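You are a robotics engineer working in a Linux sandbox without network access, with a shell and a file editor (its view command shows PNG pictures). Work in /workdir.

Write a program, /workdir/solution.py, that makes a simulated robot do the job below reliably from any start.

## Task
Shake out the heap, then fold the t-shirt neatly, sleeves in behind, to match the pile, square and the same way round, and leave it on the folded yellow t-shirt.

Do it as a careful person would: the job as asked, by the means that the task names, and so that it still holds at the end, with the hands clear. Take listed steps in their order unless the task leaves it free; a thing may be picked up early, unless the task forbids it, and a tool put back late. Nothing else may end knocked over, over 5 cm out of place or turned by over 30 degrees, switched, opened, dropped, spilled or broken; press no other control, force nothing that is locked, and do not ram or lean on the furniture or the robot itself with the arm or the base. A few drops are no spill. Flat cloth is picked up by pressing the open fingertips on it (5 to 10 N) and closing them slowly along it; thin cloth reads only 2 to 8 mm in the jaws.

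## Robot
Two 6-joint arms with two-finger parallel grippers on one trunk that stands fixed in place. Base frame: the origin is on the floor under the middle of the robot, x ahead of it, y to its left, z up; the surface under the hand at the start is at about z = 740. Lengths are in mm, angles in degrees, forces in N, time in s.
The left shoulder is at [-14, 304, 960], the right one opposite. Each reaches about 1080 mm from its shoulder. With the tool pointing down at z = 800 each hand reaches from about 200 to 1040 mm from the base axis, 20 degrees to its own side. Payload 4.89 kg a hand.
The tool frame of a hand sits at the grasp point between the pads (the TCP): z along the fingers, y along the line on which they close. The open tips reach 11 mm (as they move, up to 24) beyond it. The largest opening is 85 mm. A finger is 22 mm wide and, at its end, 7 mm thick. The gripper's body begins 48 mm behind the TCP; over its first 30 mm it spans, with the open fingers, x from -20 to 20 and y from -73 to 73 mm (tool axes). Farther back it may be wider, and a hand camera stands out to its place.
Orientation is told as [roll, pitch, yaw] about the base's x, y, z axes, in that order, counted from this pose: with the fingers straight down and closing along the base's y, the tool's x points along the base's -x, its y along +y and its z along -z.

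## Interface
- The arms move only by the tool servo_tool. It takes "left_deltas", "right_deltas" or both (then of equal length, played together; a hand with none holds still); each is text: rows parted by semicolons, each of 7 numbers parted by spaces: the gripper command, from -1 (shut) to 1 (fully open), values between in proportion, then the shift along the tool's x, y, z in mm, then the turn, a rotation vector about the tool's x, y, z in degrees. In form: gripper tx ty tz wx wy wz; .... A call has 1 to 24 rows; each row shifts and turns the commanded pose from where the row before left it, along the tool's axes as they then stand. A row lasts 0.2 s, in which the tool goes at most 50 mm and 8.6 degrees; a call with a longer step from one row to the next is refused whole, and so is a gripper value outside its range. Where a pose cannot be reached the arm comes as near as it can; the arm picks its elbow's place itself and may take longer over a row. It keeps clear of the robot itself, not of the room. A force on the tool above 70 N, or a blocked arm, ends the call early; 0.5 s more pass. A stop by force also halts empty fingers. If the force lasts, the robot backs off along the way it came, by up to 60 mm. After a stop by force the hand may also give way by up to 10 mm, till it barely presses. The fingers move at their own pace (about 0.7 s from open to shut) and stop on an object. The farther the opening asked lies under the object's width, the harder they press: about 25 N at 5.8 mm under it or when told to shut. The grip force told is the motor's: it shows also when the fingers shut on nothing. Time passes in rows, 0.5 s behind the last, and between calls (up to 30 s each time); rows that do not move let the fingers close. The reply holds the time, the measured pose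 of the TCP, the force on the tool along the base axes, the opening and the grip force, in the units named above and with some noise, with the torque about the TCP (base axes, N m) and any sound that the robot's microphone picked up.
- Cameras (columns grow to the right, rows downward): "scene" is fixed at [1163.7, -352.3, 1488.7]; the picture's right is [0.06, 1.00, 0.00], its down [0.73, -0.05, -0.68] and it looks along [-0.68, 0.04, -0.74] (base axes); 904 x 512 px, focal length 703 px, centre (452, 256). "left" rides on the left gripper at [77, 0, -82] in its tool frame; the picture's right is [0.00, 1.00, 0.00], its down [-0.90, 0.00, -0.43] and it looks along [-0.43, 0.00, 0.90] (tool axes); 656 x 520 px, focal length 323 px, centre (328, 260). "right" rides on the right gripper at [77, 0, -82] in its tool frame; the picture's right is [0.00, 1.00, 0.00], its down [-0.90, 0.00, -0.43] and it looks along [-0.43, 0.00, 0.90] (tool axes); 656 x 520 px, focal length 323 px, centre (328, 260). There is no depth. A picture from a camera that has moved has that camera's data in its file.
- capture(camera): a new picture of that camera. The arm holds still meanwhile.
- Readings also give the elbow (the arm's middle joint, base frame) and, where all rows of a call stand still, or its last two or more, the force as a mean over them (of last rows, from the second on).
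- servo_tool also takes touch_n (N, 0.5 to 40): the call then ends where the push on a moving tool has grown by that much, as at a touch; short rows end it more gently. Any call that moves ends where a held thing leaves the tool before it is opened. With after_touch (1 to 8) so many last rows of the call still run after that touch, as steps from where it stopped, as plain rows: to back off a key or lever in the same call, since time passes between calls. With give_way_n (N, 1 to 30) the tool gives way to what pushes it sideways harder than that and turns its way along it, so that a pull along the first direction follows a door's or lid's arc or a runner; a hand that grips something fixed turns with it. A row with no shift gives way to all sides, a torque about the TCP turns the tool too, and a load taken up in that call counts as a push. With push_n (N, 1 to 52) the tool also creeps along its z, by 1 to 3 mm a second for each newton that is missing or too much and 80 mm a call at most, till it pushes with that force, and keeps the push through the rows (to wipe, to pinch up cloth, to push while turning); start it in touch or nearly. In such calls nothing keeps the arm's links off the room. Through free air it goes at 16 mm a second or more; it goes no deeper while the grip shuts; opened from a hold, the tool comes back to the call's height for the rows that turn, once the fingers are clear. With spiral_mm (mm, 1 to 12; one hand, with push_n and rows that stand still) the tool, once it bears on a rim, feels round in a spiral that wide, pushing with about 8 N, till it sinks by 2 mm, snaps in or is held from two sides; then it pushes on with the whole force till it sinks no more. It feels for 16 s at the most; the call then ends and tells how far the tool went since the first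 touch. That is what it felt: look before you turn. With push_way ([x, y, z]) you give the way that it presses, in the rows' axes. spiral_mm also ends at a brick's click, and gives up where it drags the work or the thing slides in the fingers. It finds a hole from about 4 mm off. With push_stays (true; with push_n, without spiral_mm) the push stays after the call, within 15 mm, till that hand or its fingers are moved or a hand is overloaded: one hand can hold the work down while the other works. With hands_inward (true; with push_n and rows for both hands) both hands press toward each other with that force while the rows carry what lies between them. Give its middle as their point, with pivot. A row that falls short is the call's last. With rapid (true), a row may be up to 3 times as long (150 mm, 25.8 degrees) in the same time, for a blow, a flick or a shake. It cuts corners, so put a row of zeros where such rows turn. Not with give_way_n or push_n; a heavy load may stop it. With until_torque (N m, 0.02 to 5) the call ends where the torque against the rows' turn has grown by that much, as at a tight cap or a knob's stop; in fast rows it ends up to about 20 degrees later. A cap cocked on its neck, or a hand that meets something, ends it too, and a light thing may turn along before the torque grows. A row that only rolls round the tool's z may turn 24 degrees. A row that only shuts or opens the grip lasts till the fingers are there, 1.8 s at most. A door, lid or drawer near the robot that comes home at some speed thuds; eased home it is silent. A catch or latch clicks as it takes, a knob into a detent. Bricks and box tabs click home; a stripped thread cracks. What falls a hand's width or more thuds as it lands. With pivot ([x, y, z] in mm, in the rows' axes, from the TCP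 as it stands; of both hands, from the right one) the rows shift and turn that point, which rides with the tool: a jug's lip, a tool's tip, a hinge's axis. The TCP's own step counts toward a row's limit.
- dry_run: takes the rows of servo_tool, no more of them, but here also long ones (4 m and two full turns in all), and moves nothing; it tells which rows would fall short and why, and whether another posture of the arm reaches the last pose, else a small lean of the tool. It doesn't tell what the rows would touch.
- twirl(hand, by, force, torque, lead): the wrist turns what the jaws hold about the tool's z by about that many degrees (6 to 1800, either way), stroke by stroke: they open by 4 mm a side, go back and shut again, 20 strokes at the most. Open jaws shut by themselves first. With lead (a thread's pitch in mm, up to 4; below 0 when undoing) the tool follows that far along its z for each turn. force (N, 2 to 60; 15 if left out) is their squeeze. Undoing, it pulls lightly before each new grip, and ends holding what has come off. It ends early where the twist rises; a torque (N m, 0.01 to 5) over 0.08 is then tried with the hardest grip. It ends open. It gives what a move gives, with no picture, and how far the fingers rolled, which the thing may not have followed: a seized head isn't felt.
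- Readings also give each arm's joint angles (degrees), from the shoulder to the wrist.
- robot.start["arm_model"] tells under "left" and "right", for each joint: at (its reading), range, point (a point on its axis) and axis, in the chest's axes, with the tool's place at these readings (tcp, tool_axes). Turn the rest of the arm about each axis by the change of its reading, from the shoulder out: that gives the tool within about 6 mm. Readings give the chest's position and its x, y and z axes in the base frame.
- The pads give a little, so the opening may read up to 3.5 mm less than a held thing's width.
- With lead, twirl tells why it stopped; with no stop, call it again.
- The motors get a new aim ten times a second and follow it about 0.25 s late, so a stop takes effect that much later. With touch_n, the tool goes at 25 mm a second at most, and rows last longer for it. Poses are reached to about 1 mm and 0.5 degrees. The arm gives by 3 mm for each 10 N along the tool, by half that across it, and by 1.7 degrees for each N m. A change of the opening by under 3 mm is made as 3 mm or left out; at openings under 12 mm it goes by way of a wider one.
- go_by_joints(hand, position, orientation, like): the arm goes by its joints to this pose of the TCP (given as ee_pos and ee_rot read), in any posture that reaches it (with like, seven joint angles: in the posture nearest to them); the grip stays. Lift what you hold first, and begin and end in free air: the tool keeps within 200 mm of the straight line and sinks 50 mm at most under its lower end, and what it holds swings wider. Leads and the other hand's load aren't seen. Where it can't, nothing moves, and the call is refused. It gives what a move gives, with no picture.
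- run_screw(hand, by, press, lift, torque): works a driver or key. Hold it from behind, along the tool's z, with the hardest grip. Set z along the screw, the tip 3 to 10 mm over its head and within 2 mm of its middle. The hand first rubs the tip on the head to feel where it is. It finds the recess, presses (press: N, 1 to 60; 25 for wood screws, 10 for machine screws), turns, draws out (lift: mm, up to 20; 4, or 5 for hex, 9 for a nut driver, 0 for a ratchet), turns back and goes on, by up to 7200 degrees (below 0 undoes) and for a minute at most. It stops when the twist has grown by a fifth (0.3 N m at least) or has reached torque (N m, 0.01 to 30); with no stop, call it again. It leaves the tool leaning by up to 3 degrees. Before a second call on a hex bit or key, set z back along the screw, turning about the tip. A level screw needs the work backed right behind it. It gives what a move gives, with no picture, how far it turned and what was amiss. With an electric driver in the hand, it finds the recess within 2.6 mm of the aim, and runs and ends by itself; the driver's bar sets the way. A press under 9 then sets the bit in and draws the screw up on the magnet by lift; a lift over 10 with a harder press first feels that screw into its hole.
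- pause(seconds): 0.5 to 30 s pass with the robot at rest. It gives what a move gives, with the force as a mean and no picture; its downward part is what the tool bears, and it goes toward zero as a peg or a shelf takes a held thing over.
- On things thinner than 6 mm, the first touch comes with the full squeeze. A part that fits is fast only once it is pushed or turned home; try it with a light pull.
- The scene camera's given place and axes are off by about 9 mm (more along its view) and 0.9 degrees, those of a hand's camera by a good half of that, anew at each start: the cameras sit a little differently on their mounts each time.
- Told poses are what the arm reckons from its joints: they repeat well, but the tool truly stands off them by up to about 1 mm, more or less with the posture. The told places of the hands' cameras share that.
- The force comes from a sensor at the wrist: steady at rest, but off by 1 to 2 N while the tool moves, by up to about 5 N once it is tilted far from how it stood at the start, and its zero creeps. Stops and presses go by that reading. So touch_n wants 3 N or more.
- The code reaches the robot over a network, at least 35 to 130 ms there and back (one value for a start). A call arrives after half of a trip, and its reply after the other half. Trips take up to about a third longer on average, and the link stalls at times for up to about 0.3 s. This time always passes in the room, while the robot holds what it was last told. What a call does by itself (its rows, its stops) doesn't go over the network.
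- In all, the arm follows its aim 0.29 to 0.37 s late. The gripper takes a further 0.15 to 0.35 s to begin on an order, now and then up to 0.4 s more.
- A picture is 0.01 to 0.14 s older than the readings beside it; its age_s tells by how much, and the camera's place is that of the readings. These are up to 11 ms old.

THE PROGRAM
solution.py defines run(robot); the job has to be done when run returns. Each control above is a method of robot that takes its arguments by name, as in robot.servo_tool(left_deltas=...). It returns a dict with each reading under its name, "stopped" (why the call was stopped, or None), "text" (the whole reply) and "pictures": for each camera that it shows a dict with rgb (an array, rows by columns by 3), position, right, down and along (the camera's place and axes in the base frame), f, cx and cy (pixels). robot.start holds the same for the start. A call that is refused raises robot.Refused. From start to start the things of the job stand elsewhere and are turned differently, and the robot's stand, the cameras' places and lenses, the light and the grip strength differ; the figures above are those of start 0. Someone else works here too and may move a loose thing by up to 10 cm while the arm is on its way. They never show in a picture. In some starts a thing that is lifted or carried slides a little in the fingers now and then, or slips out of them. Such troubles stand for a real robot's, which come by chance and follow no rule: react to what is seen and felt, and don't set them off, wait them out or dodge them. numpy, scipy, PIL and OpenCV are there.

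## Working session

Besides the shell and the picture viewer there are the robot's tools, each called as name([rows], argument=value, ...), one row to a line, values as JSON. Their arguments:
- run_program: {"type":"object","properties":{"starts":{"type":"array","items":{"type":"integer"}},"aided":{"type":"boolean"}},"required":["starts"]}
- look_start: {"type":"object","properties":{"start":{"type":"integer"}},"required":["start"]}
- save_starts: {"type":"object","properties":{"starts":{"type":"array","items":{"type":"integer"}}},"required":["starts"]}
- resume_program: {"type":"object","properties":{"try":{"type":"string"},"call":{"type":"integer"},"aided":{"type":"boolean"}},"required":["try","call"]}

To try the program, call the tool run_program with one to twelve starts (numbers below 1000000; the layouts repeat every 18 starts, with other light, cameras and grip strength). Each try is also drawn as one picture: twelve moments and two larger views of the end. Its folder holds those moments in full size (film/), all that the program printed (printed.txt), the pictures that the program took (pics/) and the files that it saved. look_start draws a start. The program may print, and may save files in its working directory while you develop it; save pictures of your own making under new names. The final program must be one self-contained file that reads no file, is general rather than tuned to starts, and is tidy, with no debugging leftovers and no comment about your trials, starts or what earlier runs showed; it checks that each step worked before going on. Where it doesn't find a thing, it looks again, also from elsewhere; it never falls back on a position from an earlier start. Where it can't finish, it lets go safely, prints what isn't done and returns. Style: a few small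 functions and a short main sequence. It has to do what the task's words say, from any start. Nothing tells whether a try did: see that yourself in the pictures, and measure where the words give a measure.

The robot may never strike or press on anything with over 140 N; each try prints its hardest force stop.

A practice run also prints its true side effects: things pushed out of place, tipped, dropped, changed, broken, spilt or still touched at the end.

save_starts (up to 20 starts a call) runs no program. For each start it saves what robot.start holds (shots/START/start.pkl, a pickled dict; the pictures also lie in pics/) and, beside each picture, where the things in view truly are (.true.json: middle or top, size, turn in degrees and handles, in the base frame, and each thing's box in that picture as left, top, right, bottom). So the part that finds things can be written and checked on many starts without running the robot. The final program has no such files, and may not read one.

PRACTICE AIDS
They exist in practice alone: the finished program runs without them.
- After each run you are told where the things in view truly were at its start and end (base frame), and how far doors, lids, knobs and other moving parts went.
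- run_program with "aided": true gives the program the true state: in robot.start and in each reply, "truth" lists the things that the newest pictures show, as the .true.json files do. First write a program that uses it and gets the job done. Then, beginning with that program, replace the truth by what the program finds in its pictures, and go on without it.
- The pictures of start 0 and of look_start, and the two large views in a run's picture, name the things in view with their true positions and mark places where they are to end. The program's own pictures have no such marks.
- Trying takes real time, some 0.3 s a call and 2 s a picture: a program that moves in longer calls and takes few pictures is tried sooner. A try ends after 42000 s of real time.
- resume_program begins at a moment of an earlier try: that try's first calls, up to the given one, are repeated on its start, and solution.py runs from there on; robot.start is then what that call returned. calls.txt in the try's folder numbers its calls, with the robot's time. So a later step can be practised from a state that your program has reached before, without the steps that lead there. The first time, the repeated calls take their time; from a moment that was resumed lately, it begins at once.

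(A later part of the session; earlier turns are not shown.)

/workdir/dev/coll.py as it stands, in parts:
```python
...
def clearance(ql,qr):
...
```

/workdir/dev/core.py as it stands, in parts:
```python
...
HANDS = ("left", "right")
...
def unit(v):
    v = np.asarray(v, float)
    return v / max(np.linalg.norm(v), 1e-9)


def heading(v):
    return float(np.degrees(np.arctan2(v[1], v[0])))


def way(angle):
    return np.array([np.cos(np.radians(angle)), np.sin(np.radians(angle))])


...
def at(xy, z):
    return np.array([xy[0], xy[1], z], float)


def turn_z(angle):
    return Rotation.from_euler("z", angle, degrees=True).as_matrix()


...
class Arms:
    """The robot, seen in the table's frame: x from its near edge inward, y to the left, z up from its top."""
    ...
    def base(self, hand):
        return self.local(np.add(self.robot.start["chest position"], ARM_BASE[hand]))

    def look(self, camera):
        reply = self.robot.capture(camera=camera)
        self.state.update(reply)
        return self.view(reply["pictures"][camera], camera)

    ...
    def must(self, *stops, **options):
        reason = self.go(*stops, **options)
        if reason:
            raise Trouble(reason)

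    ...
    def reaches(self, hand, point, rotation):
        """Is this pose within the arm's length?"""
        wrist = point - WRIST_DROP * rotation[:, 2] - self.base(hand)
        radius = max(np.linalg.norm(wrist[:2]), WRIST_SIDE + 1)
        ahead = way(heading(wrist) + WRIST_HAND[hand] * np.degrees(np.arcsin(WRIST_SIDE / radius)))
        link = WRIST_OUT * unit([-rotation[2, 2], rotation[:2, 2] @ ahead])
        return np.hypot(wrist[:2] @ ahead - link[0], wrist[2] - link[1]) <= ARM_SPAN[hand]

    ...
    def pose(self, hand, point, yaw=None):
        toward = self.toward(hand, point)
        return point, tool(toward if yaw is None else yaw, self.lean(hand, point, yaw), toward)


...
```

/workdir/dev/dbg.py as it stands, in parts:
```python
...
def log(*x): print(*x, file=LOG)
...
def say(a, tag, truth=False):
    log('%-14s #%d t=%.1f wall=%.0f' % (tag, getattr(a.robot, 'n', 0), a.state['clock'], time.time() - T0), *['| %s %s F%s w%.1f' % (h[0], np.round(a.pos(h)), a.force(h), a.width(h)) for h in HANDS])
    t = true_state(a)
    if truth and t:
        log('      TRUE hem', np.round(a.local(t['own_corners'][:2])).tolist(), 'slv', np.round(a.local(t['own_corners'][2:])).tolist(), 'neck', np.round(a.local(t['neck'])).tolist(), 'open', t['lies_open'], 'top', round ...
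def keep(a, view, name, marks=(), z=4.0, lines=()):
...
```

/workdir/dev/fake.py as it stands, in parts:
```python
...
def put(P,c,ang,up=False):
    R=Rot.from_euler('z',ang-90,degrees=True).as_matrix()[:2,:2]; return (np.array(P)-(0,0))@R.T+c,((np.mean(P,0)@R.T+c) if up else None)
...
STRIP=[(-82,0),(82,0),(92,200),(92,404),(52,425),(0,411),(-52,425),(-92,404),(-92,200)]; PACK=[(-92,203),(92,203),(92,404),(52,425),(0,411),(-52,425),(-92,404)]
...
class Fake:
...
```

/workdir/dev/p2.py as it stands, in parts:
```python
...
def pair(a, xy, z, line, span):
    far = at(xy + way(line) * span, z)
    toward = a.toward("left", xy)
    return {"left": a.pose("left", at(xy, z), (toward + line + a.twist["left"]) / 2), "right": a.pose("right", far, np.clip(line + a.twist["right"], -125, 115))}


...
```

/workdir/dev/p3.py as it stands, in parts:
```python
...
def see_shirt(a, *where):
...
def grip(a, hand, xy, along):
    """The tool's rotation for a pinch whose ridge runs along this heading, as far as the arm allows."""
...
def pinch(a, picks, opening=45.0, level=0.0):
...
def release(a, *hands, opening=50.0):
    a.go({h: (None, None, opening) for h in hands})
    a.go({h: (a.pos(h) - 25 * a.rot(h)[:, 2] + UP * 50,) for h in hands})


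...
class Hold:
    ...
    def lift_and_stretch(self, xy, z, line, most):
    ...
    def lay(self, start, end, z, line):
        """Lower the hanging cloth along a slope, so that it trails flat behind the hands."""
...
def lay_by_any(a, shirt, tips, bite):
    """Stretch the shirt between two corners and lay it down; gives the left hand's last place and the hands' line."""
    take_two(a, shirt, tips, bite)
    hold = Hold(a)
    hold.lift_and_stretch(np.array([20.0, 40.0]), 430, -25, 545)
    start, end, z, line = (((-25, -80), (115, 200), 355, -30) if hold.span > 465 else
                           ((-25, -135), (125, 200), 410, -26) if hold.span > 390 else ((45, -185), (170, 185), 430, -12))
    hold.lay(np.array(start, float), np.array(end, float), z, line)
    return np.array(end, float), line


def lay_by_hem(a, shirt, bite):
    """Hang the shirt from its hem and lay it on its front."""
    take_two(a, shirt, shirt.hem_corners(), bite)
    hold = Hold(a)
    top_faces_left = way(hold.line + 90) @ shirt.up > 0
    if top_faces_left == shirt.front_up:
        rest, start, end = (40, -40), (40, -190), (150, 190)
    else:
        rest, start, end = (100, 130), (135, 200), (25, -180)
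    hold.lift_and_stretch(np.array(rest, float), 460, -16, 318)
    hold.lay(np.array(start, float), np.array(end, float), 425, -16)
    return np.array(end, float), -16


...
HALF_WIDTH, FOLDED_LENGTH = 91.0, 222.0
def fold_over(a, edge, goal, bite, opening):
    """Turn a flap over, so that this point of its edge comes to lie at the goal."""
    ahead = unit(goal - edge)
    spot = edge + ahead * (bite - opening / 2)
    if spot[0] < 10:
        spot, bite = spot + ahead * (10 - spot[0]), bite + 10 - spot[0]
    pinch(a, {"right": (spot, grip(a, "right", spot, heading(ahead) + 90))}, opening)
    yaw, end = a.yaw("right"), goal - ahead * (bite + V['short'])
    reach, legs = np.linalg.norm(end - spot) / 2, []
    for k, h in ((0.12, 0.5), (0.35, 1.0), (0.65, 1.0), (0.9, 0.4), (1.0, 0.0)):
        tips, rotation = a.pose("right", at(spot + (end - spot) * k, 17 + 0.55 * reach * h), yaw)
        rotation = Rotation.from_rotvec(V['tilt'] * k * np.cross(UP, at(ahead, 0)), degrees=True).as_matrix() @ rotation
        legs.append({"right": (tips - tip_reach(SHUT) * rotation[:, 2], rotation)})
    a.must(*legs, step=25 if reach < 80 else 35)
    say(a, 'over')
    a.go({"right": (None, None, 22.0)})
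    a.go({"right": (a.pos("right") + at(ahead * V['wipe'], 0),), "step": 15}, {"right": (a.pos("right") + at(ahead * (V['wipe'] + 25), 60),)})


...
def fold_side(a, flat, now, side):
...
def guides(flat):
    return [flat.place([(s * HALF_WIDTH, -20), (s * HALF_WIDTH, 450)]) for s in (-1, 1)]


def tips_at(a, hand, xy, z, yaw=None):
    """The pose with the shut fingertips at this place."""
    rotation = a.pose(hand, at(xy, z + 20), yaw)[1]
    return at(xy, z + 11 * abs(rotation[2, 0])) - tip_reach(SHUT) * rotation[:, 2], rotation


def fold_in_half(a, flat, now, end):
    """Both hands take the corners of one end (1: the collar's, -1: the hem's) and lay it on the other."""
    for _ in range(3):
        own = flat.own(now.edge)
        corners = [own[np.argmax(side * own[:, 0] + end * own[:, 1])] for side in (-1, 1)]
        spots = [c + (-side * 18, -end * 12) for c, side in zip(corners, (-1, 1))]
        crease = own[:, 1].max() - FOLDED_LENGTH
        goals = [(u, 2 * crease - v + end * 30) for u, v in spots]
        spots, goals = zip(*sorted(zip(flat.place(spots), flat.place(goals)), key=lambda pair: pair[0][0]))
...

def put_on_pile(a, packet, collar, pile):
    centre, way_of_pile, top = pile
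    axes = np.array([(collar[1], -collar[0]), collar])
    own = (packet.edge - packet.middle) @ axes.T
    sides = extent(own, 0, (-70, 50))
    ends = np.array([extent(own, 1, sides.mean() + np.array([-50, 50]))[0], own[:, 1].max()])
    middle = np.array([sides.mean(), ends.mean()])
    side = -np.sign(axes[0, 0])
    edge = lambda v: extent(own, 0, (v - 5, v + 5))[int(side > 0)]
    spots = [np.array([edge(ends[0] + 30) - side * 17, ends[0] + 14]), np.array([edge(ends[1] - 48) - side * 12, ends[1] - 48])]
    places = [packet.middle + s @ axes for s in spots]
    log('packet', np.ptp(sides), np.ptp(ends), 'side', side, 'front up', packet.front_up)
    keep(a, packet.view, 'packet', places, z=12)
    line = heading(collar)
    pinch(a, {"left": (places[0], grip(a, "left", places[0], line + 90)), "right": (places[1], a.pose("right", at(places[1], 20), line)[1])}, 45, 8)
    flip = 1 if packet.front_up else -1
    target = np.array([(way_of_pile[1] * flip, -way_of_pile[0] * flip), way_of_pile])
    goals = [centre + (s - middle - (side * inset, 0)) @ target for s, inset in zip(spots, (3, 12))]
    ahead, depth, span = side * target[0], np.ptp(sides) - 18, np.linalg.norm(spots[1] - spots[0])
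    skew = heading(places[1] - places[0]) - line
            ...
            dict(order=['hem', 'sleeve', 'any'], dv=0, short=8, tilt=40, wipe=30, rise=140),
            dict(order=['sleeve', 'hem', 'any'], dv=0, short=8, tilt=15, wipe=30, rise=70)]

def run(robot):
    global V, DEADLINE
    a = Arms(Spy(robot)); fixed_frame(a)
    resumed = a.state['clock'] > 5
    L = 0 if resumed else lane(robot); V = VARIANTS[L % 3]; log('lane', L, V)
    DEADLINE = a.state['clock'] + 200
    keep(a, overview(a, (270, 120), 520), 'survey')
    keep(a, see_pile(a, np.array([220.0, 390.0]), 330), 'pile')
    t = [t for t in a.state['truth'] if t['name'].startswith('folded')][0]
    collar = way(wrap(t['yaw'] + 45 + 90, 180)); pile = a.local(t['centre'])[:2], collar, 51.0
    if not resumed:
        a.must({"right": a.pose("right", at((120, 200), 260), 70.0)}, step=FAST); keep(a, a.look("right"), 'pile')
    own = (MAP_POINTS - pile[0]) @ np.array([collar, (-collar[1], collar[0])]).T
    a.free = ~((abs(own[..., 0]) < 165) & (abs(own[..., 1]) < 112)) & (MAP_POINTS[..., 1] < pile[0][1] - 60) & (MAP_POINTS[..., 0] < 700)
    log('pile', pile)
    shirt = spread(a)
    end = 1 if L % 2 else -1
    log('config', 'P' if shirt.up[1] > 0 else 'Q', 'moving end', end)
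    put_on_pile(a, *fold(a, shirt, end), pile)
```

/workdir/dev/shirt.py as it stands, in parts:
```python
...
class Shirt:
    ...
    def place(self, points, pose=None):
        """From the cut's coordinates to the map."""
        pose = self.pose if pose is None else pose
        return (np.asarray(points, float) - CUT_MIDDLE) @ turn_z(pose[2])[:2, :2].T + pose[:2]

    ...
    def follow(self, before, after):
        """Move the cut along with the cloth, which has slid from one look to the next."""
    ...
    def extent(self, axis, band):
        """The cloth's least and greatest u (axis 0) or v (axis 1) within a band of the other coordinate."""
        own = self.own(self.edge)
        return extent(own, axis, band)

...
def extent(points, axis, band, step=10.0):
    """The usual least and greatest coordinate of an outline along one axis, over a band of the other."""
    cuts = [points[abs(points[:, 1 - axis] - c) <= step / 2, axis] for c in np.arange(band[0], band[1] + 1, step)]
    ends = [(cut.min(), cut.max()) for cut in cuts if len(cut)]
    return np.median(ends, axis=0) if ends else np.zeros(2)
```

```bash
cd /workdir && cat dev/dbg.py dev/guard.py dev/keys_out.py dev/fake.py dev/coll.py dev/kin.py dev/b.sh
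```

```text
# ---- development only
import pickle, time
LOG = open('log.txt', 'w', buffering=1)
def log(*x): print(*x, file=LOG)
np.set_printoptions(precision=1, suppress=True)
T0 = time.time()
COUNT = [0]
def true_state(a):
    for t in a.state.get('truth', []):
        if 'printed' in t['name']:
            return t
def say(a, tag, truth=False):
    log('%-14s #%d t=%.1f wall=%.0f' % (tag, getattr(a.robot, 'n', 0), a.state['clock'], time.time() - T0), *['| %s %s F%s w%.1f' % (h[0], np.round(a.pos(h)), a.force(h), a.width(h)) for h in HANDS])
    t = true_state(a)
    if truth and t:
        log('      TRUE hem', np.round(a.local(t['own_corners'][:2])).tolist(), 'slv', np.round(a.local(t['own_corners'][2:])).tolist(), 'neck', np.round(a.local(t['neck'])).tolist(), 'open', t['lies_open'], 'top', round(t['top_z'] - a.origin[2]), {k: v for k, v in t.items() if k not in ('name','box','centre','corners','own_corners','neck','lies_open','top_z')} or '')
def keep(a, view, name, marks=(), z=4.0, lines=()):
    COUNT[0] += 1; name = 'k%03d_%02d_%s' % (a.state['clock'], COUNT[0], name); t = true_state(a)
    pickle.dump({'marks': list(marks), 'lines': list(lines), 'view': (view.rgb, view.origin, view.axes, view.f, view.centre), 'frame': (a.origin, a.axes), 'truth': a.state.get('truth'), 'pos': {h: a.pos(h) for h in HANDS}, 'rot': {h: a.rot(h) for h in HANDS}, 'clock': a.state['clock']}, open(name + '.pkl', 'wb'))
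    im = flatten(view, view.rgb, z).copy()
    for l in lines: cv2.polylines(im, [np.round(to_cells(l)[:, ::-1]).astype(np.int32)], False, (0, 0, 255), 1)
    for m in marks: cv2.circle(im, tuple(int(x) for x in to_cells(m[:2])[::-1]), 4, (255, 0, 0), 1)
    if t:
        for p, c in zip([*t['own_corners'], t['neck']], [(0, 160, 0)] * 2 + [(255, 0, 255)] * 2 + [(0, 0, 0)]):
            cv2.drawMarker(im, tuple(int(x) for x in to_cells(a.local(p)[:2])[::-1]), c, cv2.MARKER_CROSS, 7)
    cv2.imwrite(name + '.png', im[::-1, ::-1, ::-1])
def fixed_frame(a):
    a.axes = turn_z(-45.0); a.origin = a.axes @ np.array([587.0, 0, 741.0])
def lane(robot):
    p = robot.start['pictures']['scene']['position']
    return min(KEYS.items(), key=lambda k: abs(k[0][0] - p[0]) + abs(k[0][1] - p[1]))[1]
class Spy:
    def __init__(s, robot): s.r = robot; s.start = robot.start; s.Refused = robot.Refused; s.n = 0; s.t = 0
    def __getattr__(s, name):
        def call(**kw):
            s.n += 1; r = getattr(s.r, name)(**kw)
            if name == 'dry_run':
                if 'fall short' in r['text']: log('   #%d DRY' % s.n, r['text'][:300])
                return r
            extra = [l for l in r.get('text', '').split('\n') if not l.startswith(('clock', 'left_', 'right_', 'left joints', 'right joints', 'chest', 'picture')) and l.strip()]
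            rows = max([len(v.split(';')) for k, v in kw.items() if k.endswith('deltas')] + [0])
            if name != 'capture' and (r.get('stopped') or extra or r['clock'] - s.t > rows * 0.2 + 2.5):
                log('   #%d' % s.n, name, 'rows', rows, 'took %.1f' % (r['clock'] - s.t), 'STOP' if r.get('stopped') else '', str(r.get('stopped') or '')[:200], ' / '.join(extra)[:300])
            s.t = r.get('clock', s.t); return r
        return call


_run = run
def run(robot):
    import traceback
    try:
        _run(robot)
    except Exception as e:
        log(traceback.format_exc()); print('EXC', repr(e)[:150])
KEYS = {(1164, -352): 0, (1032, -130): 1, (741, 300): 2, (1006, -540): 3, (1053, -514): 4, (789, 331): 5, (1158, -554): 6, (931, 207): 7, (836, -784): 8, (725, -909): 9, (1143, -616): 10, (1272, -522): 11, (1213, -544): 12, (1180, -9): 13, (1224, -219): 14, (962, 271): 15, (1060, -595): 16, (1493, -104): 17}
"""Kinematic stand-in for the robot: checks rows and reach, replays a fixed picture."""
import sys; exec(open('/workdir/dev/coll.py').read())
HALF=[(0,0),(155,0),(159,256),(195,245),(205,340),(132,386),(52,425),(30,415),(0,411)]; POLY=np.array(HALF+[(-u,v) for u,v in HALF[-2:0:-1]],float)
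def put(P,c,ang,up=False):
    R=Rot.from_euler('z',ang-90,degrees=True).as_matrix()[:2,:2]; return (np.array(P)-(0,0))@R.T+c,((np.mean(P,0)@R.T+c) if up else None)
HEAP=([(110,-50),(290,-60),(300,110),(200,130),(100,100)],None); KITE=([(115,180),(160,0),(390,-235),(330,0)],None)
DIAG=([(100,200),(200,-140),(300,-150),(560,-50)],None); TEE=[(155,0),(159,256),(240,300),(-240,300),(-159,256),(-155,0)]
STRIP=[(-82,0),(82,0),(92,200),(92,404),(52,425),(0,411),(-52,425),(-92,404),(-92,200)]; PACK=[(-92,203),(92,203),(92,404),(52,425),(0,411),(-52,425),(-92,404)]
def picture(s):
    import inspect; names=[f.function for f in inspect.stack()]; Q=s.n//2%2; end=1 if s.n%2 else -1
    c,ang=((300,160),-106) if Q else ((175,-235),74)
    if 'fold_in_half' in names:
        fr=[f for f in inspect.stack() if f.function=='fold_in_half'][0].frame.f_locals
        if 'picks' in fr: fl=fr['flat']; return fl.place(np.array(PACK) if end<0 else np.array(PACK)*(1,-1)+(0,406)),(fl.place((0,110)) if end>0 else None)
        s.slid=getattr(s,'slid',0)+fr['short']+12; d=np.degrees(s.slid/380.)
        return put(STRIP,c,ang-d) if Q else put(STRIP,np.array(c)+s.slid*np.array([-.96,.28]),ang-d)
    if 'fold_side' in names: s.f=getattr(s,'f',0)+1; return put(STRIP if s.f>=4 else POLY,c,ang)
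    if 'spread' not in names: return put(POLY,c,ang) if 'fold' in names else HEAP
    s.k+=1; return ([HEAP,KITE,DIAG,put(TEE,(200,-165),60,bool(Q))]+[put(POLY,c,ang)]*9)[s.k-1]
PILES=[(220,390,8),(250,410,-24),(170,365,20),(250,400,20)]
class Fake:
    class Refused(Exception): pass
    def __init__(s, start=0):
        s.start=pickle.load(open(f'/workdir/shots/{start}/start.pkl','rb')); s.st=dict(s.start)
        s.q={h:np.array(s.start[h+'_joint angles'])[J] for h in K}; s.k=0; s.n=start
    def pose(s,h): return np.array(s.st[h+'_ee_pos']),rpy(s.st[h+'_ee_rot'])
    def play(s,kw,loud):
        rows={h:[np.array(r.split(),float) for r in kw[h+'_deltas'].split(';')] for h in K if h+'_deltas' in kw}
        P={h:s.pose(h) for h in K}; q=dict(s.q); n=len(next(iter(rows.values()))); assert n<=24 and all(len(r)==n for r in rows.values()); m=3 if kw.get('rapid') else 1; bad=None
        T=lambda p:np.round((p-OR)@AX)
        for i in range(n):
            for h in rows:
                r=rows[h][i]; p,R=P[h]
                if loud: assert np.linalg.norm(r[1:4])<=50*m and np.linalg.norm(r[4:])<=8.6*m and abs(r[0])<=1,r
                p=p+R@r[1:4]; R=R@Rot.from_rotvec(r[4:],degrees=True).as_matrix(); P[h]=p,R; q[h],e=K[h].ik(p,R,q[h])
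                if e>3 or q[h][2]<8 or q[h][2]>152: bad=bad or 'REACH %s %s %s err %.0f'%(h,T(p),np.round(q[h]),e)
            c=clearance(q['left'],q['right'])
            if c<(25 if loud else 0): bad=bad or 'CLEAR %.0f L%s R%s'%(c,T(P['left'][0]),T(P['right'][0]))
        if bad and loud: print('  !!',bad)
        return rows,P,q,n,bad
    def servo_tool(s,**kw):
        if kw.get('touch_n')==3.5:
            rr=kw['right_deltas'].split(';'); d=np.linalg.norm(s.pose('left')[0]-s.pose('right')[0]); most=d+sum(np.linalg.norm(np.array(r.split(),float)[1:4]) for r in rr); k=max(1,len(rr)-6)
            for h in K: kw[h+'_deltas']=';'.join(kw[h+'_deltas'].split(';')[:k])
        rows,P,s.q,n,bad=s.play(kw,True)
        for h in rows:
            p,R=P[h]; s.st[h+'_ee_pos']=list(p); s.st[h+'_ee_rot']=list(to_rpy(R)); s.st[h+'_grip_width']=max(3,(rows[h][-1][0]+1)*42.5); s.st[h+'_joint angles']=list(np.insert(s.q[h],2,0))
        s.st['clock']+=n*.2+.6
        return dict(s.st,stopped=None,pictures={},text='')
    def dry_run(s,**kw):
        bad=s.play(kw,False)[-1]; return dict(text='rows fall short: '+bad if bad else 'every row is in reach',stopped=None)
    def pause(s,seconds): return dict(s.st,stopped=None,pictures={})
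    def capture(s,camera):
        pic=dict(s.start['pictures'][camera])
        if camera!='scene':
            p,R=s.pose(camera); pic.update(position=p+R@[77,0,-82],right=R@[0,1,0],down=R@[-.903,0,-.43],along=R@[-.43,0,.903])
            c,r=np.meshgrid(np.arange(656.),np.arange(520.)); d=pic['along']+(c[...,None]-328)/323*pic['right']+(r[...,None]-260)/323*pic['down']
            P=to_uv(pic['position']+d*((745-pic['position'][2])/np.minimum(d[...,2:],-1e-3))); x,y=P[...,1]-587,P[...,0]
            im=np.full((520,656,3),200,np.uint8); im[(abs(x-220)<115)&(abs(y-390)<95)]=(200,160,70)
            sh=picture(s); m=np.zeros((1400,1400),np.uint8); cv2.fillPoly(m,[np.int32(np.array(sh[0])+500)],1)
            if sh[1] is not None: cv2.circle(m,tuple(int(v) for v in np.array(sh[1])+500),15,2,-1)
            mm=cv2.remap(m,np.float32(x+500),np.float32(y+500),cv2.INTER_NEAREST); im[mm==1]=(200,160,70); im[mm==2]=(60,120,120); pic['rgb']=im
        B=lambda x,y:list(uv(y,x+587,741))
        s.st['truth']=[dict(name='printed',own_corners=[B(90,20),B(300,-20),B(100,-30),B(310,30)],neck=B(200,90),lies_open=.5,top_z=760),dict(name='folded',centre=B(*PILES[s.n//4][:2]),yaw=PILES[s.n//4][2]-135)]
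        return dict(truth=s.st['truth'],text='',stopped=None,pictures={camera:pic})
if __name__=='__main__':
    import os; os.makedirs('/tmp/fk',exist_ok=True); os.chdir('/tmp/fk'); g={}; exec(open('/workdir/solution.py').read(),g)
    for st in sys.argv[1:]: g['run'](Fake(int(st)))
exec(open('/workdir/dev/kin.py').read())
AX=Rot.from_euler('z',-45,degrees=True).as_matrix(); OR=AX@np.array([587,0,741.])
def segd(a,b,c,d):
    s=np.linspace(0,1,12)[:,None]; P=a+(b-a)*s; v=d-c; t=np.clip((P-c)@v/max(v@v,1e-9),0,1)[:,None]; return np.linalg.norm(P-c-t*v,axis=1).min()
def caps(h,q):
    p,R,P,A=K[h].fk(q); e=P[2]-A[1]*(A[1]@(P[2]-P[3]))
    cam=p+R@[77,0,-92]
    return [(P[0],P[1]),(P[1],P[2]),(P[2],e),(e,P[3]),(P[3],P[4]),(P[4],P[5]),(P[5],p-R[:,2]*110),(p-R[:,2]*110,p),(p-R[:,2]*70+R[:,1]*45,p-R[:,2]*70-R[:,1]*45),(cam,cam)]
NAMES='shoulder upper elbow fore w1 w2 w3 fingers knuckles cam'.split()
def dists(ql,qr):
    L,Rr=caps('left',ql),caps('right',qr); return np.array([[segd(*a,*b) for b in Rr] for a in L[2:]])
CV=np.load('/workdir/dev/coll.npy')
def clearance(ql,qr):
    c=caps('left',ql); LP=np.array([c[3][0]*.3+c[3][1]*.7,c[4][0],c[5][0],c[6][0],c[6][1],c[8][0],c[8][1],c[7][1],c[9][0]])
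    p,R,P,A=K['right'].fk(qr); u=(P[2]-P[1])/np.linalg.norm(P[2]-P[1]); loc=(LP-P[1])@np.array([u,A[1],np.cross(u,A[1])]).T; v=CV; rl=v[:9]
    d=[(np.linalg.norm(loc-v[9+4*k:12+4*k],axis=1)-v[12+4*k]-rl).min() for k in range(3)]
    t=np.clip(loc[:,0],0,425); d.append((np.sqrt((loc[:,0]-t)**2+(loc[:,1]-v[21])**2+loc[:,2]**2)-v[22]-rl).min())
    r=np.array([70,65,65,50,50,50,45,15,30,30.]); R=caps('right',qr)
    d.append(min(segd(*c[i],*R[j])-r[i]-r[j] for i in range(4,10) for j in range(3,10)))
    return min(d)
import pickle, numpy as np
from scipy.spatial.transform import Rotation as Rot
exec(open('/workdir/dev/lib0.py').read())
ST=pickle.load(open('/workdir/shots/0/start.pkl','rb'))
J=[0,1,3,4,5,6]
def rotm(a,t):
    K=np.array([[0,-a[2],a[1]],[a[2],0,-a[0]],[-a[1],a[0],0]]); return np.eye(3)+np.sin(t)*K+(1-np.cos(t))*K@K
class Kin:
    def __init__(s,h):
        m=ST['arm_model'][h]; c=np.array([0,0,960.])
        s.q0=np.array(m['at'])[J]; s.rng=np.array(m['range'])[J]; s.pt=np.array(m['point'])[J]+c; s.ax=np.array(m['axis'])[J]
        s.tcp=np.array(m['tcp'])+c; s.R=np.array(m['tool_axes']).T
    def fk(s,q):
        R=np.eye(3); t=np.zeros(3); P=[];A=[]
        for i in range(6):
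            P.append(R@s.pt[i]+t); A.append(R@s.ax[i]); r=rotm(s.ax[i],np.radians(q[i]-s.q0[i]))
            t=R@(s.pt[i]-r@s.pt[i])+t; R=R@r
        return R@s.tcp+t,R@s.R,np.array(P),np.array(A)
    def ik(s,p,R,q=None,n=60):
        q=(s.q0 if q is None else q).copy()
        for _ in range(n):
            p1,R1,P,A=s.fk(q); e=np.r_[p-p1,200*Rot.from_matrix(R@R1.T).as_rotvec()]
            if np.linalg.norm(e)<.3: break
            Jm=np.vstack([np.cross(A,p1-P).T,200*A.T]); dq=Jm.T@np.linalg.solve(Jm@Jm.T+100*np.eye(6),e)
            dq*=min(1,.3/np.abs(dq).max()); q=np.clip(q+np.degrees(dq),s.rng[:,0],s.rng[:,1])
        return q,np.linalg.norm(e)
K={h:Kin(h) for h in('left','right')}
def ray(p,c,r): 
    d=np.asarray(p['along'])+(c-p['cx'])/p['f']*np.asarray(p['right'])+(r-p['cy'])/p['f']*np.asarray(p['down']); return np.asarray(p['position']),d
def hit(p,c,r,z): o,d=ray(p,c,r); return o+d*(z-o[2])/d[2]
if False:
    p=ST['pictures']['scene']
    for c,r in[(330,187),(400,135)]: print('wall',to_uv(hit(p,c,r,0)))
    for c,r in[(0,275),(225,148),(265,152),(795,512)]: print('table',to_uv(hit(p,c,r,740)))
    for z in (745,800,900,1100,1300,1400,1450):
      for tilt in (0,30,45,60,75,90,110):
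        out=[]
        for u in (-250,-150,0,150,300):
            best=0;q=None
            for v in range(400,1000,10):
                P=uv(u,v,z); yaw=np.degrees(np.arctan2(P[1]-420,P[0]-60))
                q,e=K['left'].ik(P,down(yaw,tilt),q)
                if e<1 and q[2]>12: best=v
                elif best: break
            out.append(best)
        print(z,tilt,out)
#!/bin/bash
cd /workdir; cat "${@}" > solution.py; python3 -c "import ast;ast.parse(open('solution.py').read())"; date
```

```bash
cd /workdir && dev/b.sh dev/core.py dev/shirt.py dev/keys_out.py dev/dbg.py dev/p3.py dev/guard.py && nproc && for i in 0 1 2 3; do echo == $i; python3 dev/fake.py $i 2>&1 | cut -c1-150; done
```

```text
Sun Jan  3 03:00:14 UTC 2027
2
== 0
  !! CLEAR 18 L[-25. -80. 355.] R[ 440. -348.  355.]
  !! CLEAR 18 L[-25. -80. 355.] R[ 440. -349.  355.]
  !! CLEAR 22 L[  25. -180.   35.] R[ 323. -265.   35.]
  !! CLEAR 22 L[  25. -180.   35.] R[ 323. -265.   35.]
  !! CLEAR 15 L[  21. -173.   69.] R[ 323. -265.   72.]
  !! CLEAR 16 L[  17. -165.  110.] R[ 323. -265.  110.]
  !! CLEAR 14 L[ -2. -74. 136.] R[ 187. -158.  164.]
  !! CLEAR -29 L[  40. -166.   33.] R[ 171. -221.   36.]
  !! CLEAR -19 L[  40. -166.   16.] R[ 171. -221.   31.]
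  !! CLEAR -19 L[  40. -166.   16.] R[ 171. -221.   15.]
  !! CLEAR -28 L[  42. -161.   41.] R[ 174. -217.   40.]
  !! CLEAR 14 L[124.  15. 102.] R[205. 154. 100.]
  !! CLEAR 16 L[124.  15.  40.] R[205. 154.  43.]
  !! CLEAR 25 L[124.  15.  16.] R[205. 154.  33.]
  !! CLEAR 14 L[124.  15.  16.] R[205. 154.  14.]
  !! CLEAR 16 L[124.  15.  26.] R[205. 154.  24.]
== 1
  !! CLEAR 18 L[-25. -80. 355.] R[ 440. -349.  355.]
  !! CLEAR 18 L[-25. -80. 355.] R[ 440. -348.  355.]
  !! CLEAR 22 L[  25. -180.   35.] R[ 323. -265.   35.]
  !! CLEAR 22 L[  25. -180.   35.] R[ 323. -265.   35.]
  !! CLEAR 15 L[  21. -173.   69.] R[ 323. -265.   73.]
  !! CLEAR 16 L[  17. -165.  110.] R[ 323. -265.  110.]
  !! REACH right [ 179. -184.   66.] [-49.  32. 153. 225.  97. -81.] err 0
  !! REACH right [ 167. -181.  110.] [-49.  19. 155. 213.  98. -81.] err 0
  !! CLEAR 23 L[ 79. -96. 112.] R[ 224. -163.  111.]
  !! CLEAR -12 L[  57. -143.   49.] R[ 202. -211.   48.]
  !! CLEAR -22 L[  50. -139.   84.] R[ 202. -211.   86.]
  !! CLEAR -22 L[  42. -135.  118.] R[ 202. -211.  123.]
  !! CLEAR 21 L[117. -12. 102.] R[  63. -161.  104.]
  !! CLEAR 23 L[117. -12.  40.] R[  63. -161.   47.]
  !! CLEAR 25 L[117. -12.  16.] R[  63. -161.   28.]
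  !! CLEAR 21 L[117. -12.  16.] R[  63. -161.   18.]
  !! CLEAR 20 L[117. -12.  26.] R[  63. -161.   27.]
== 2
  !! CLEAR 18 L[-25. -80. 355.] R[ 440. -349.  355.]
  !! CLEAR 18 L[-25. -80. 355.] R[ 440. -348.  355.]
  !! CLEAR 19 L[ 40. -40. 540.] R[ 328. -123.  540.]
  !! REACH left [219. 184.  64.] [ 41.  94.   6. 150.  68. -17.] err 0
  !! REACH left [219. 184.  31.] [ 41.  99.   2. 148.  68. -17.] err 73
  !! REACH left [219. 184.  14.] [ 41. 102.   2. 148.  68. -17.] err 9
  !! CLEAR 11 L[  63. -112.   55.] R[ 189. -180.   54.]
  !! CLEAR 4 L[  58. -121.   49.] R[ 184. -189.   48.]
  !! CLEAR -6 L[  51. -117.   84.] R[ 184. -189.   86.]
  !! CLEAR -7 L[  43. -113.  118.] R[ 184. -189.  123.]
  !! CLEAR 12 L[118.   8. 102.] R[  55. -135.  104.]
  !! CLEAR 14 L[118.   8.  40.] R[  55. -135.   47.]
  !! CLEAR 24 L[118.   8.  16.] R[  55. -135.   42.]
  !! CLEAR 12 L[118.   8.  16.] R[  55. -135.   18.]
  !! CLEAR 10 L[118.   7.  26.] R[  55. -135.   27.]
  !! CLEAR 20 L[117.  12. 267.] R[  78. -130.  268.]
== 3
  !! CLEAR 18 L[-25. -80. 355.] R[ 440. -349.  355.]
  !! CLEAR 18 L[-25. -80. 355.] R[ 440. -348.  355.]
  !! CLEAR 19 L[ 40. -40. 540.] R[ 328. -123.  540.]
  !! CLEAR 22 L[ -2. -61. 136.] R[ 197. -162.  164.]
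  !! CLEAR -17 L[  40. -148.   33.] R[ 182. -221.   36.]
  !! CLEAR -9 L[  40. -148.   16.] R[ 182. -221.   31.]
  !! CLEAR -8 L[  40. -148.   16.] R[ 182. -221.   15.]
  !! CLEAR -17 L[  42. -143.   41.] R[ 184. -216.   40.]
  !! CLEAR 16 L[132.  32. 102.] R[213. 170. 100.]
  !! CLEAR 18 L[132.  32.  40.] R[213. 170.  43.]
  !! CLEAR 24 L[132.  32.  16.] R[213. 170.  28.]
  !! CLEAR 16 L[132.  32.  16.] R[213. 170.  14.]
  !! CLEAR 18 L[131.  32.  26.] R[213. 170.  24.]
```

```bash
cd /workdir && cat > /tmp/c1.py <<'E'
exec(open('/workdir/dev/fake.py').read().split("if __name__")[0])
g={}; exec(open('/workdir/dev/core.py').read(),g); globals().update({k:v for k,v in g.items() if k not in('K','DOWN')})
f=Fake(0); a=Arms(f); a.axes=turn_z(-45.); a.origin=a.axes@np.array([587.,0,741])
def cl(L,line,span,z,yawr=0):
    L=np.array(L,float); R=L+way(line)*span; q={}
    for h,p,y in(('left',L,None),('right',R,yawr)):
        P,Rt=a.pose(h,at(p,z),y); q[h],e=K[h].ik(a.origin+a.axes@P,a.axes@Rt,np.array({'left':[-10,60,60,150,90,0],'right':[-45,0,100,160,90,0]}[h],float),200)
        if e>3: return 'X'+h[0]
    return '%.0f'%clearance(q['left'],q['right'])
for wide in (True,):
  a.wide=wide
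  for z in (425,35):
    for L in ((40,-190),(40,-170),(20,-190),(30,-165),(50,-150),(60,-130)):
        print(z,L,[ (line,cl(L,line,307,z)) for line in (-20,-16,-12,-8,-4,0)])
for wide in (True,False):
  a.wide=wide
  for L in ((100,-100),(115,-70),(127,-50),(135,-20),(150,0),(170,170),(190,170)):
    print(wide,L,[(z,cl(L,-8,140,z,-8)) for z in (35,100,160)])
E
python3 /tmp/c1.py
```

```text
425 (40, -190) [(-20, '45'), (-16, '45'), (-12, '45'), (-8, '45'), (-4, '45'), (0, '42')]
425 (40, -170) [(-20, '52'), (-16, '50'), (-12, '46'), (-8, '42'), (-4, '39'), (0, '36')]
425 (20, -190) [(-20, '29'), (-16, '26'), (-12, '23'), (-8, '21'), (-4, '19'), (0, '17')]
425 (30, -165) [(-20, '40'), (-16, '36'), (-12, '32'), (-8, '29'), (-4, '26'), (0, '23')]
425 (50, -150) [(-20, '59'), (-16, '55'), (-12, '51'), (-8, '47'), (-4, '43'), (0, '39')]
425 (60, -130) [(-20, '64'), (-16, '58'), (-12, '53'), (-8, '49'), (-4, '45'), (0, '41')]
35 (40, -190) [(-20, '33'), (-16, '35'), (-12, '36'), (-8, '38'), (-4, '40'), (0, '42')]
35 (40, -170) [(-20, '34'), (-16, '36'), (-12, '37'), (-8, '39'), (-4, '42'), (0, '44')]
35 (20, -190) [(-20, '11'), (-16, '13'), (-12, '14'), (-8, '16'), (-4, '19'), (0, '21')]
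35 (30, -165) [(-20, '33'), (-16, '34'), (-12, '36'), (-8, '38'), (-4, '40'), (0, '42')]
35 (50, -150) [(-20, '52'), (-16, '53'), (-12, '55'), (-8, '57'), (-4, '59'), (0, '61')]
35 (60, -130) [(-20, '68'), (-16, '70'), (-12, '71'), (-8, '73'), (-4, '75'), (0, '77')]
True (100, -100) [(35, '54'), (100, '49'), (160, '49')]
True (115, -70) [(35, '56'), (100, '51'), (160, '51')]
True (127, -50) [(35, '58'), (100, '55'), (160, '55')]
True (135, -20) [(35, '59'), (100, '53'), (160, '53')]
True (150, 0) [(35, '61'), (100, '60'), (160, '60')]
True (170, 170) [(35, '50'), (100, '50'), (160, '50')]
True (190, 170) [(35, '61'), (100, '59'), (160, '59')]
False (100, -100) [(35, '53'), (100, '41'), (160, '49')]
False (115, -70) [(35, '55'), (100, '55'), (160, '55')]
False (127, -50) [(35, '60'), (100, '57'), (160, '57')]
False (135, -20) [(35, '56'), (100, '54'), (160, '56')]
False (150, 0) [(35, '62'), (100, '60'), (160, '60')]
False (170, 170) [(35, '50'), (100, '50'), (160, '50')]
False (190, 170) [(35, '61'), (100, '59'), (160, '59')]
```

```bash
cd /workdir && python3 - <<'E'
s=open('dev/p3.py').read()
def rep(a,b):
    global s
    assert s.count(a)==1,a
    s=s.replace(a,b)
rep("(((-25, -80), (115, 200), 355, -30)","(((-18, -80), (115, 200), 355, -30)")
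rep("""        rest, start, end = (40, -40), (40, -190), (150, 190)
    else:
        rest, start, end = (100, 130), (135, 200), (25, -180)
    hold.lift_and_stretch(np.array(rest, float), 460, -16, 318)
    hold.lay(np.array(start, float), np.array(end, float), 425, -16)
    return np.array(end, float), -16
""","""        rest, start, end = (55, -40), (42, -190), (95, 190)
    else:
        rest, start, end = (90, 130), (92, 195), (42, -180)
    hold.lift_and_stretch(np.array(rest, float), 460, -8, 318)
    hold.lay(np.array(start, float), np.array(end, float), 425, -8)
    return np.array(end, float), -8
""")
rep("""    reach, legs = np.linalg.norm(end - spot) / 2, []
""","""    reach, legs = np.linalg.norm(end - spot) / 2, []
    outward = end - a.base("right")[:2]
    tilt = min(V['tilt'], max(0, np.linalg.norm(outward) - 350) / 4) if ahead @ outward > 0 else V['tilt']
""")
rep("Rotation.from_rotvec(V['tilt'] * k *","Rotation.from_rotvec(tilt * k *")
i=s.index("def fold_in_half"); j=s.index("def put_on_pile")
s=s[:i]+'''def fold_in_half(a, flat, now):
    """Both hands take the corners of the strip's left end, draw the strip after them and lay that end on the other."""
    end = np.sign(flat.up[1])
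    for _ in range(3):
        own = flat.own(now.edge)
        corners = [own[np.argmax(side * own[:, 0] + end * own[:, 1])] for side in (-1, 1)]
        spots = [c + (-side * 18, -end * 12) for c, side in zip(corners, (-1, 1))]
        crease = own[:, 1].max() - FOLDED_LENGTH
        goals = [(u, 2 * crease - v + end * 30) for u, v in spots]
        spots, goals = zip(*sorted(zip(flat.place(spots), flat.place(goals)), key=lambda pair: pair[0][0]))
        keep(a, now.view, 'strip', spots + goals, lines=guides(flat))
        picks = {h: (s, grip(a, h, s, heading(flat.up) + 90)) for h, s in zip(HANDS, spots)}
        short = next(d for d in range(0, 300, 5) if a.reaches("left", at(spots[0] - (d, 0), 18), picks["left"][1]))
        log('short of reach', short)
        if short == 0:
            break
        side, v = np.sign(flat.own(spots[0])[0]), flat.own(spots[0])[1] - end * 25
        spot = flat.place((extent(own, 0, (v - 5, v + 5))[int(side > 0)] - side * 14, v))
        pull = unit(flat.place((side, 0)) - flat.place((0, 0)))
        pinch(a, {"right": (spot, grip(a, "right", spot, heading(pull) + 90))}, 40)
        a.must({"right": tips_at(a, "right", spot + pull * (short + 22), 8, a.yaw("right"))}, step=15)
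        release(a, "right", opening=30)
        before, now = now, see_shirt(a, flat.place((0, 214)), 380)
        flat.follow(before, now)
    ahead = end * flat.up
    draw = next(d for d in range(70, 260, 5) if a.reaches("left", *a.pose("left", at(goals[0] + d * ahead, 22))))
    goals = [g + draw * ahead for g in goals]
    log('draw', draw, 'goals', goals)
    pinch(a, picks, 40)
    yaw = {"left": None, "right": a.yaw("right")}

    def stop(places, z):
        return {h: tips_at(a, h, p, z, yaw[h]) for h, p in zip(HANDS, places)}
    tops = [s + (draw - 58) * ahead for s in spots]
    a.must(stop(spots, 20), stop([s + (t - s) * 0.35 for s, t in zip(spots, tops)], 100), stop(tops, 130), step=25)
    keep(a, a.look("right"), 'drawn', goals); say(a, 'drawn', True)
    a.must(*[stop([t + (g - t) * k for t, g in zip(tops, goals)], 24 + V['rise'] * z)
             for k, z in ((0.25, 1.0), (0.5, 1.0), (0.8, 0.45), (0.96, 0.08), (1.0, 0.0))], step=30)
    say(a, 'over')
    release(a, *HANDS, opening=30)
    return see_shirt(a, np.mean(goals, axis=0) + 90 * ahead, 300), -ahead


def fold(a, shirt):
    flat = now = see_shirt(a, shirt.place((0, 214)), 380)
    a.wide = False
    near = 1 if flat.place((1, 0))[0] < flat.place((0, 0))[0] else -1
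    for side in (near, -near)[::V['first']]:
        now = fold_side(a, flat, now, side)
    return fold_in_half(a, flat, now)


'''+s[j:]
rep("""    end = 1 if L % 2 else -1
    log('config', 'P' if shirt.up[1] > 0 else 'Q', 'moving end', end)
    put_on_pile(a, *fold(a, shirt, end), pile)""","""    log('config', 'P' if shirt.up[1] > 0 else 'Q')
    V['first'] = 1 if L % 2 else -1
    put_on_pile(a, *fold(a, shirt), pile)""")
rep("""    log('packet', np.ptp(sides)""","""    say(a, 'halved', True); log('packet', np.ptp(sides)""")
rep("wipe=30, rise=70)","wipe=30, rise=110)")
open('dev/p3.py','w').write(s)
s=open('dev/fake.py').read()
rep("Q=s.n//2%2; end=1 if s.n%2 else -1","Q=s.n%2; end=-1 if Q else 1")
rep("((300,160),-106) if Q else ((175,-235),74)","((250+30*(s.n//2%2),175),-98) if Q else ((190+30*(s.n//2%2),-225),82)")
rep("if 'picks' in fr: fl=fr['flat']; return fl.place(np.array(PACK) if end<0 else np.array(PACK)*(1,-1)+(0,406)),(fl.place((0,110)) if end>0 else None)",
    "if 'draw' in fr: fl=fr['flat']; d=fr['draw']*fr['ahead']; return d+fl.place(np.array(PACK) if end<0 else np.array(PACK)*(1,-1)+(0,406)),(d+fl.place((0,110)) if end>0 else None)")
rep("return put(STRIP,c,ang-d) if Q else put(STRIP,np.array(c)+s.slid*np.array([-.96,.28]),ang-d)","return put(STRIP,c,ang+d) if not Q else put(STRIP,np.array(c)+s.slid*np.array([-.99,.14]),ang+d)")
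open('dev/fake.py','w').write(s)
E
dev/b.sh dev/core.py dev/shirt.py dev/keys_out.py dev/dbg.py dev/p3.py dev/guard.py; for i in 0 1 6 7 8 9 14 15; do echo == $i; python3 dev/fake.py $i 2>&1 | cut -c1-150; grep -E "draw |short of|packet" /tmp/fk/log.txt; done
```

```text
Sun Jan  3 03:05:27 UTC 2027
== 0
  !! CLEAR 19 L[-18. -80. 355.] R[ 447. -348.  355.]
  !! CLEAR 19 L[-18. -80. 355.] R[ 447. -349.  355.]
  !! REACH right [ 196. -198.   96.] [-56.  24. 153. 217.  88.  88.] err 0
  !! REACH right [ 196. -198.  110.] [-56.  19. 153. 213.  88.  88.] err 0
  !! CLEAR 11 L[154. 147. 102.] R[139. -15. 100.]
  !! CLEAR 14 L[154. 147.  40.] R[139. -15.  43.]
  !! CLEAR 22 L[154. 147.  16.] R[139. -15.  33.]
  !! CLEAR 11 L[154. 147.  16.] R[139. -15.  14.]
  !! CLEAR 12 L[153. 147.  26.] R[139. -15.  24.]
short of reach 0
draw 175 goals [array([151.1,  -3.3]), array([292.4, -20.1])]
packet 185.03076199872976 223.58514470627176 side 1.0 front up True
== 1
  !! CLEAR 19 L[-18. -80. 355.] R[ 447. -349.  355.]
  !! CLEAR 19 L[-18. -80. 355.] R[ 447. -348.  355.]
  !! CLEAR 19 L[ 55. -40. 540.] R[352. -82. 540.]
  !! CLEAR 14 L[165. 207. 102.] R[152.  47. 100.]
  !! CLEAR 16 L[165. 207.  40.] R[152.  47.  43.]
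  !! CLEAR 25 L[165. 207.  16.] R[152.  47.  33.]
  !! CLEAR 14 L[165. 207.  16.] R[152.  47.  14.]
  !! CLEAR 13 L[164. 207.  26.] R[152.  47.  24.]
short of reach 0
draw 240 goals [array([174.8,  74.8]), array([298.9,  49.5])]
packet 184.49542828616768 222.1115247306723 side 1.0 front up False
== 6
  !! CLEAR 19 L[-18. -80. 355.] R[ 447. -348.  355.]
  !! CLEAR 19 L[-18. -80. 355.] R[ 447. -349.  355.]
  !! CLEAR 11 L[161. 203. 102.] R[158.  42. 100.]
  !! CLEAR 13 L[161. 203.  40.] R[158.  42.  43.]
  !! CLEAR 25 L[161. 203.  16.] R[158.  42.  38.]
  !! CLEAR 11 L[161. 203.  16.] R[158.  42.  14.]
  !! CLEAR 11 L[161. 203.  26.] R[158.  42.  24.]
short of reach 15
short of reach 0
draw 235 goals [array([168.9,  53.5]), array([313.8,  49.2])]
packet 184.9387925417813 222.98645285446096 side 1.0 front up True
== 7
  !! CLEAR 19 L[-18. -80. 355.] R[ 447. -348.  355.]
  !! CLEAR 19 L[-18. -80. 355.] R[ 447. -348.  355.]
  !! CLEAR 19 L[ 55. -40. 540.] R[352. -82. 540.]
EXC StopIteration()
short of reach 25
short of reach 0
== 8
  !! CLEAR 19 L[-18. -80. 355.] R[ 447. -348.  355.]
  !! CLEAR 19 L[-18. -80. 355.] R[ 447. -349.  355.]
  !! CLEAR 11 L[154. 147. 102.] R[139. -15. 100.]
  !! CLEAR 14 L[154. 147.  40.] R[139. -15.  43.]
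  !! CLEAR 22 L[154. 147.  16.] R[139. -15.  33.]
  !! CLEAR 11 L[154. 147.  16.] R[139. -15.  14.]
  !! CLEAR 12 L[153. 147.  26.] R[139. -15.  24.]
short of reach 0
draw 175 goals [array([151.1,  -3.3]), array([292.4, -20.1])]
packet 185.03052256741177 223.58581378830365 side 1.0 front up True
== 9
  !! CLEAR 19 L[-18. -80. 355.] R[ 447. -349.  355.]
  !! CLEAR 19 L[-18. -80. 355.] R[ 447. -349.  355.]
  !! CLEAR 19 L[ 55. -40. 540.] R[352. -82. 540.]
  !! REACH right [ 182. -145.   96.] [-49.  24. 154. 217.  88.  88.] err 0
  !! REACH right [ 182. -145.  110.] [-49.  19. 154. 213.  88.  88.] err 0
  !! CLEAR 13 L[166. 207. 102.] R[152.  47. 100.]
  !! CLEAR 15 L[166. 207.  40.] R[152.  47.  43.]
  !! CLEAR 24 L[166. 207.  16.] R[152.  47.  33.]
  !! CLEAR 13 L[166. 207.  16.] R[152.  47.  14.]
  !! CLEAR 13 L[165. 207.  26.] R[152.  47.  24.]
short of reach 0
draw 240 goals [array([174.4,  71.4]), array([298.5,  46.2])]
packet 184.35426657359676 222.11270030076736 side 1.0 front up False
== 14
  !! CLEAR 19 L[-18. -80. 355.] R[ 447. -348.  355.]
  !! CLEAR 19 L[-18. -80. 355.] R[ 447. -349.  355.]
  !! CLEAR 11 L[161. 203. 102.] R[158.  42. 100.]
  !! CLEAR 13 L[161. 203.  40.] R[158.  42.  43.]
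  !! CLEAR 25 L[161. 203.  16.] R[158.  42.  38.]
  !! CLEAR 11 L[161. 203.  16.] R[158.  42.  14.]
  !! CLEAR 11 L[161. 203.  26.] R[158.  42.  24.]
short of reach 15
short of reach 0
draw 235 goals [array([168.9,  53.5]), array([313.8,  49.2])]
packet 184.93858398861266 222.9862617294337 side 1.0 front up True
== 15
  !! CLEAR 19 L[-18. -80. 355.] R[ 447. -349.  355.]
  !! CLEAR 19 L[-18. -80. 355.] R[ 447. -349.  355.]
  !! CLEAR 19 L[ 55. -40. 540.] R[352. -82. 540.]
EXC StopIteration()
short of reach 25
short of reach 0
```

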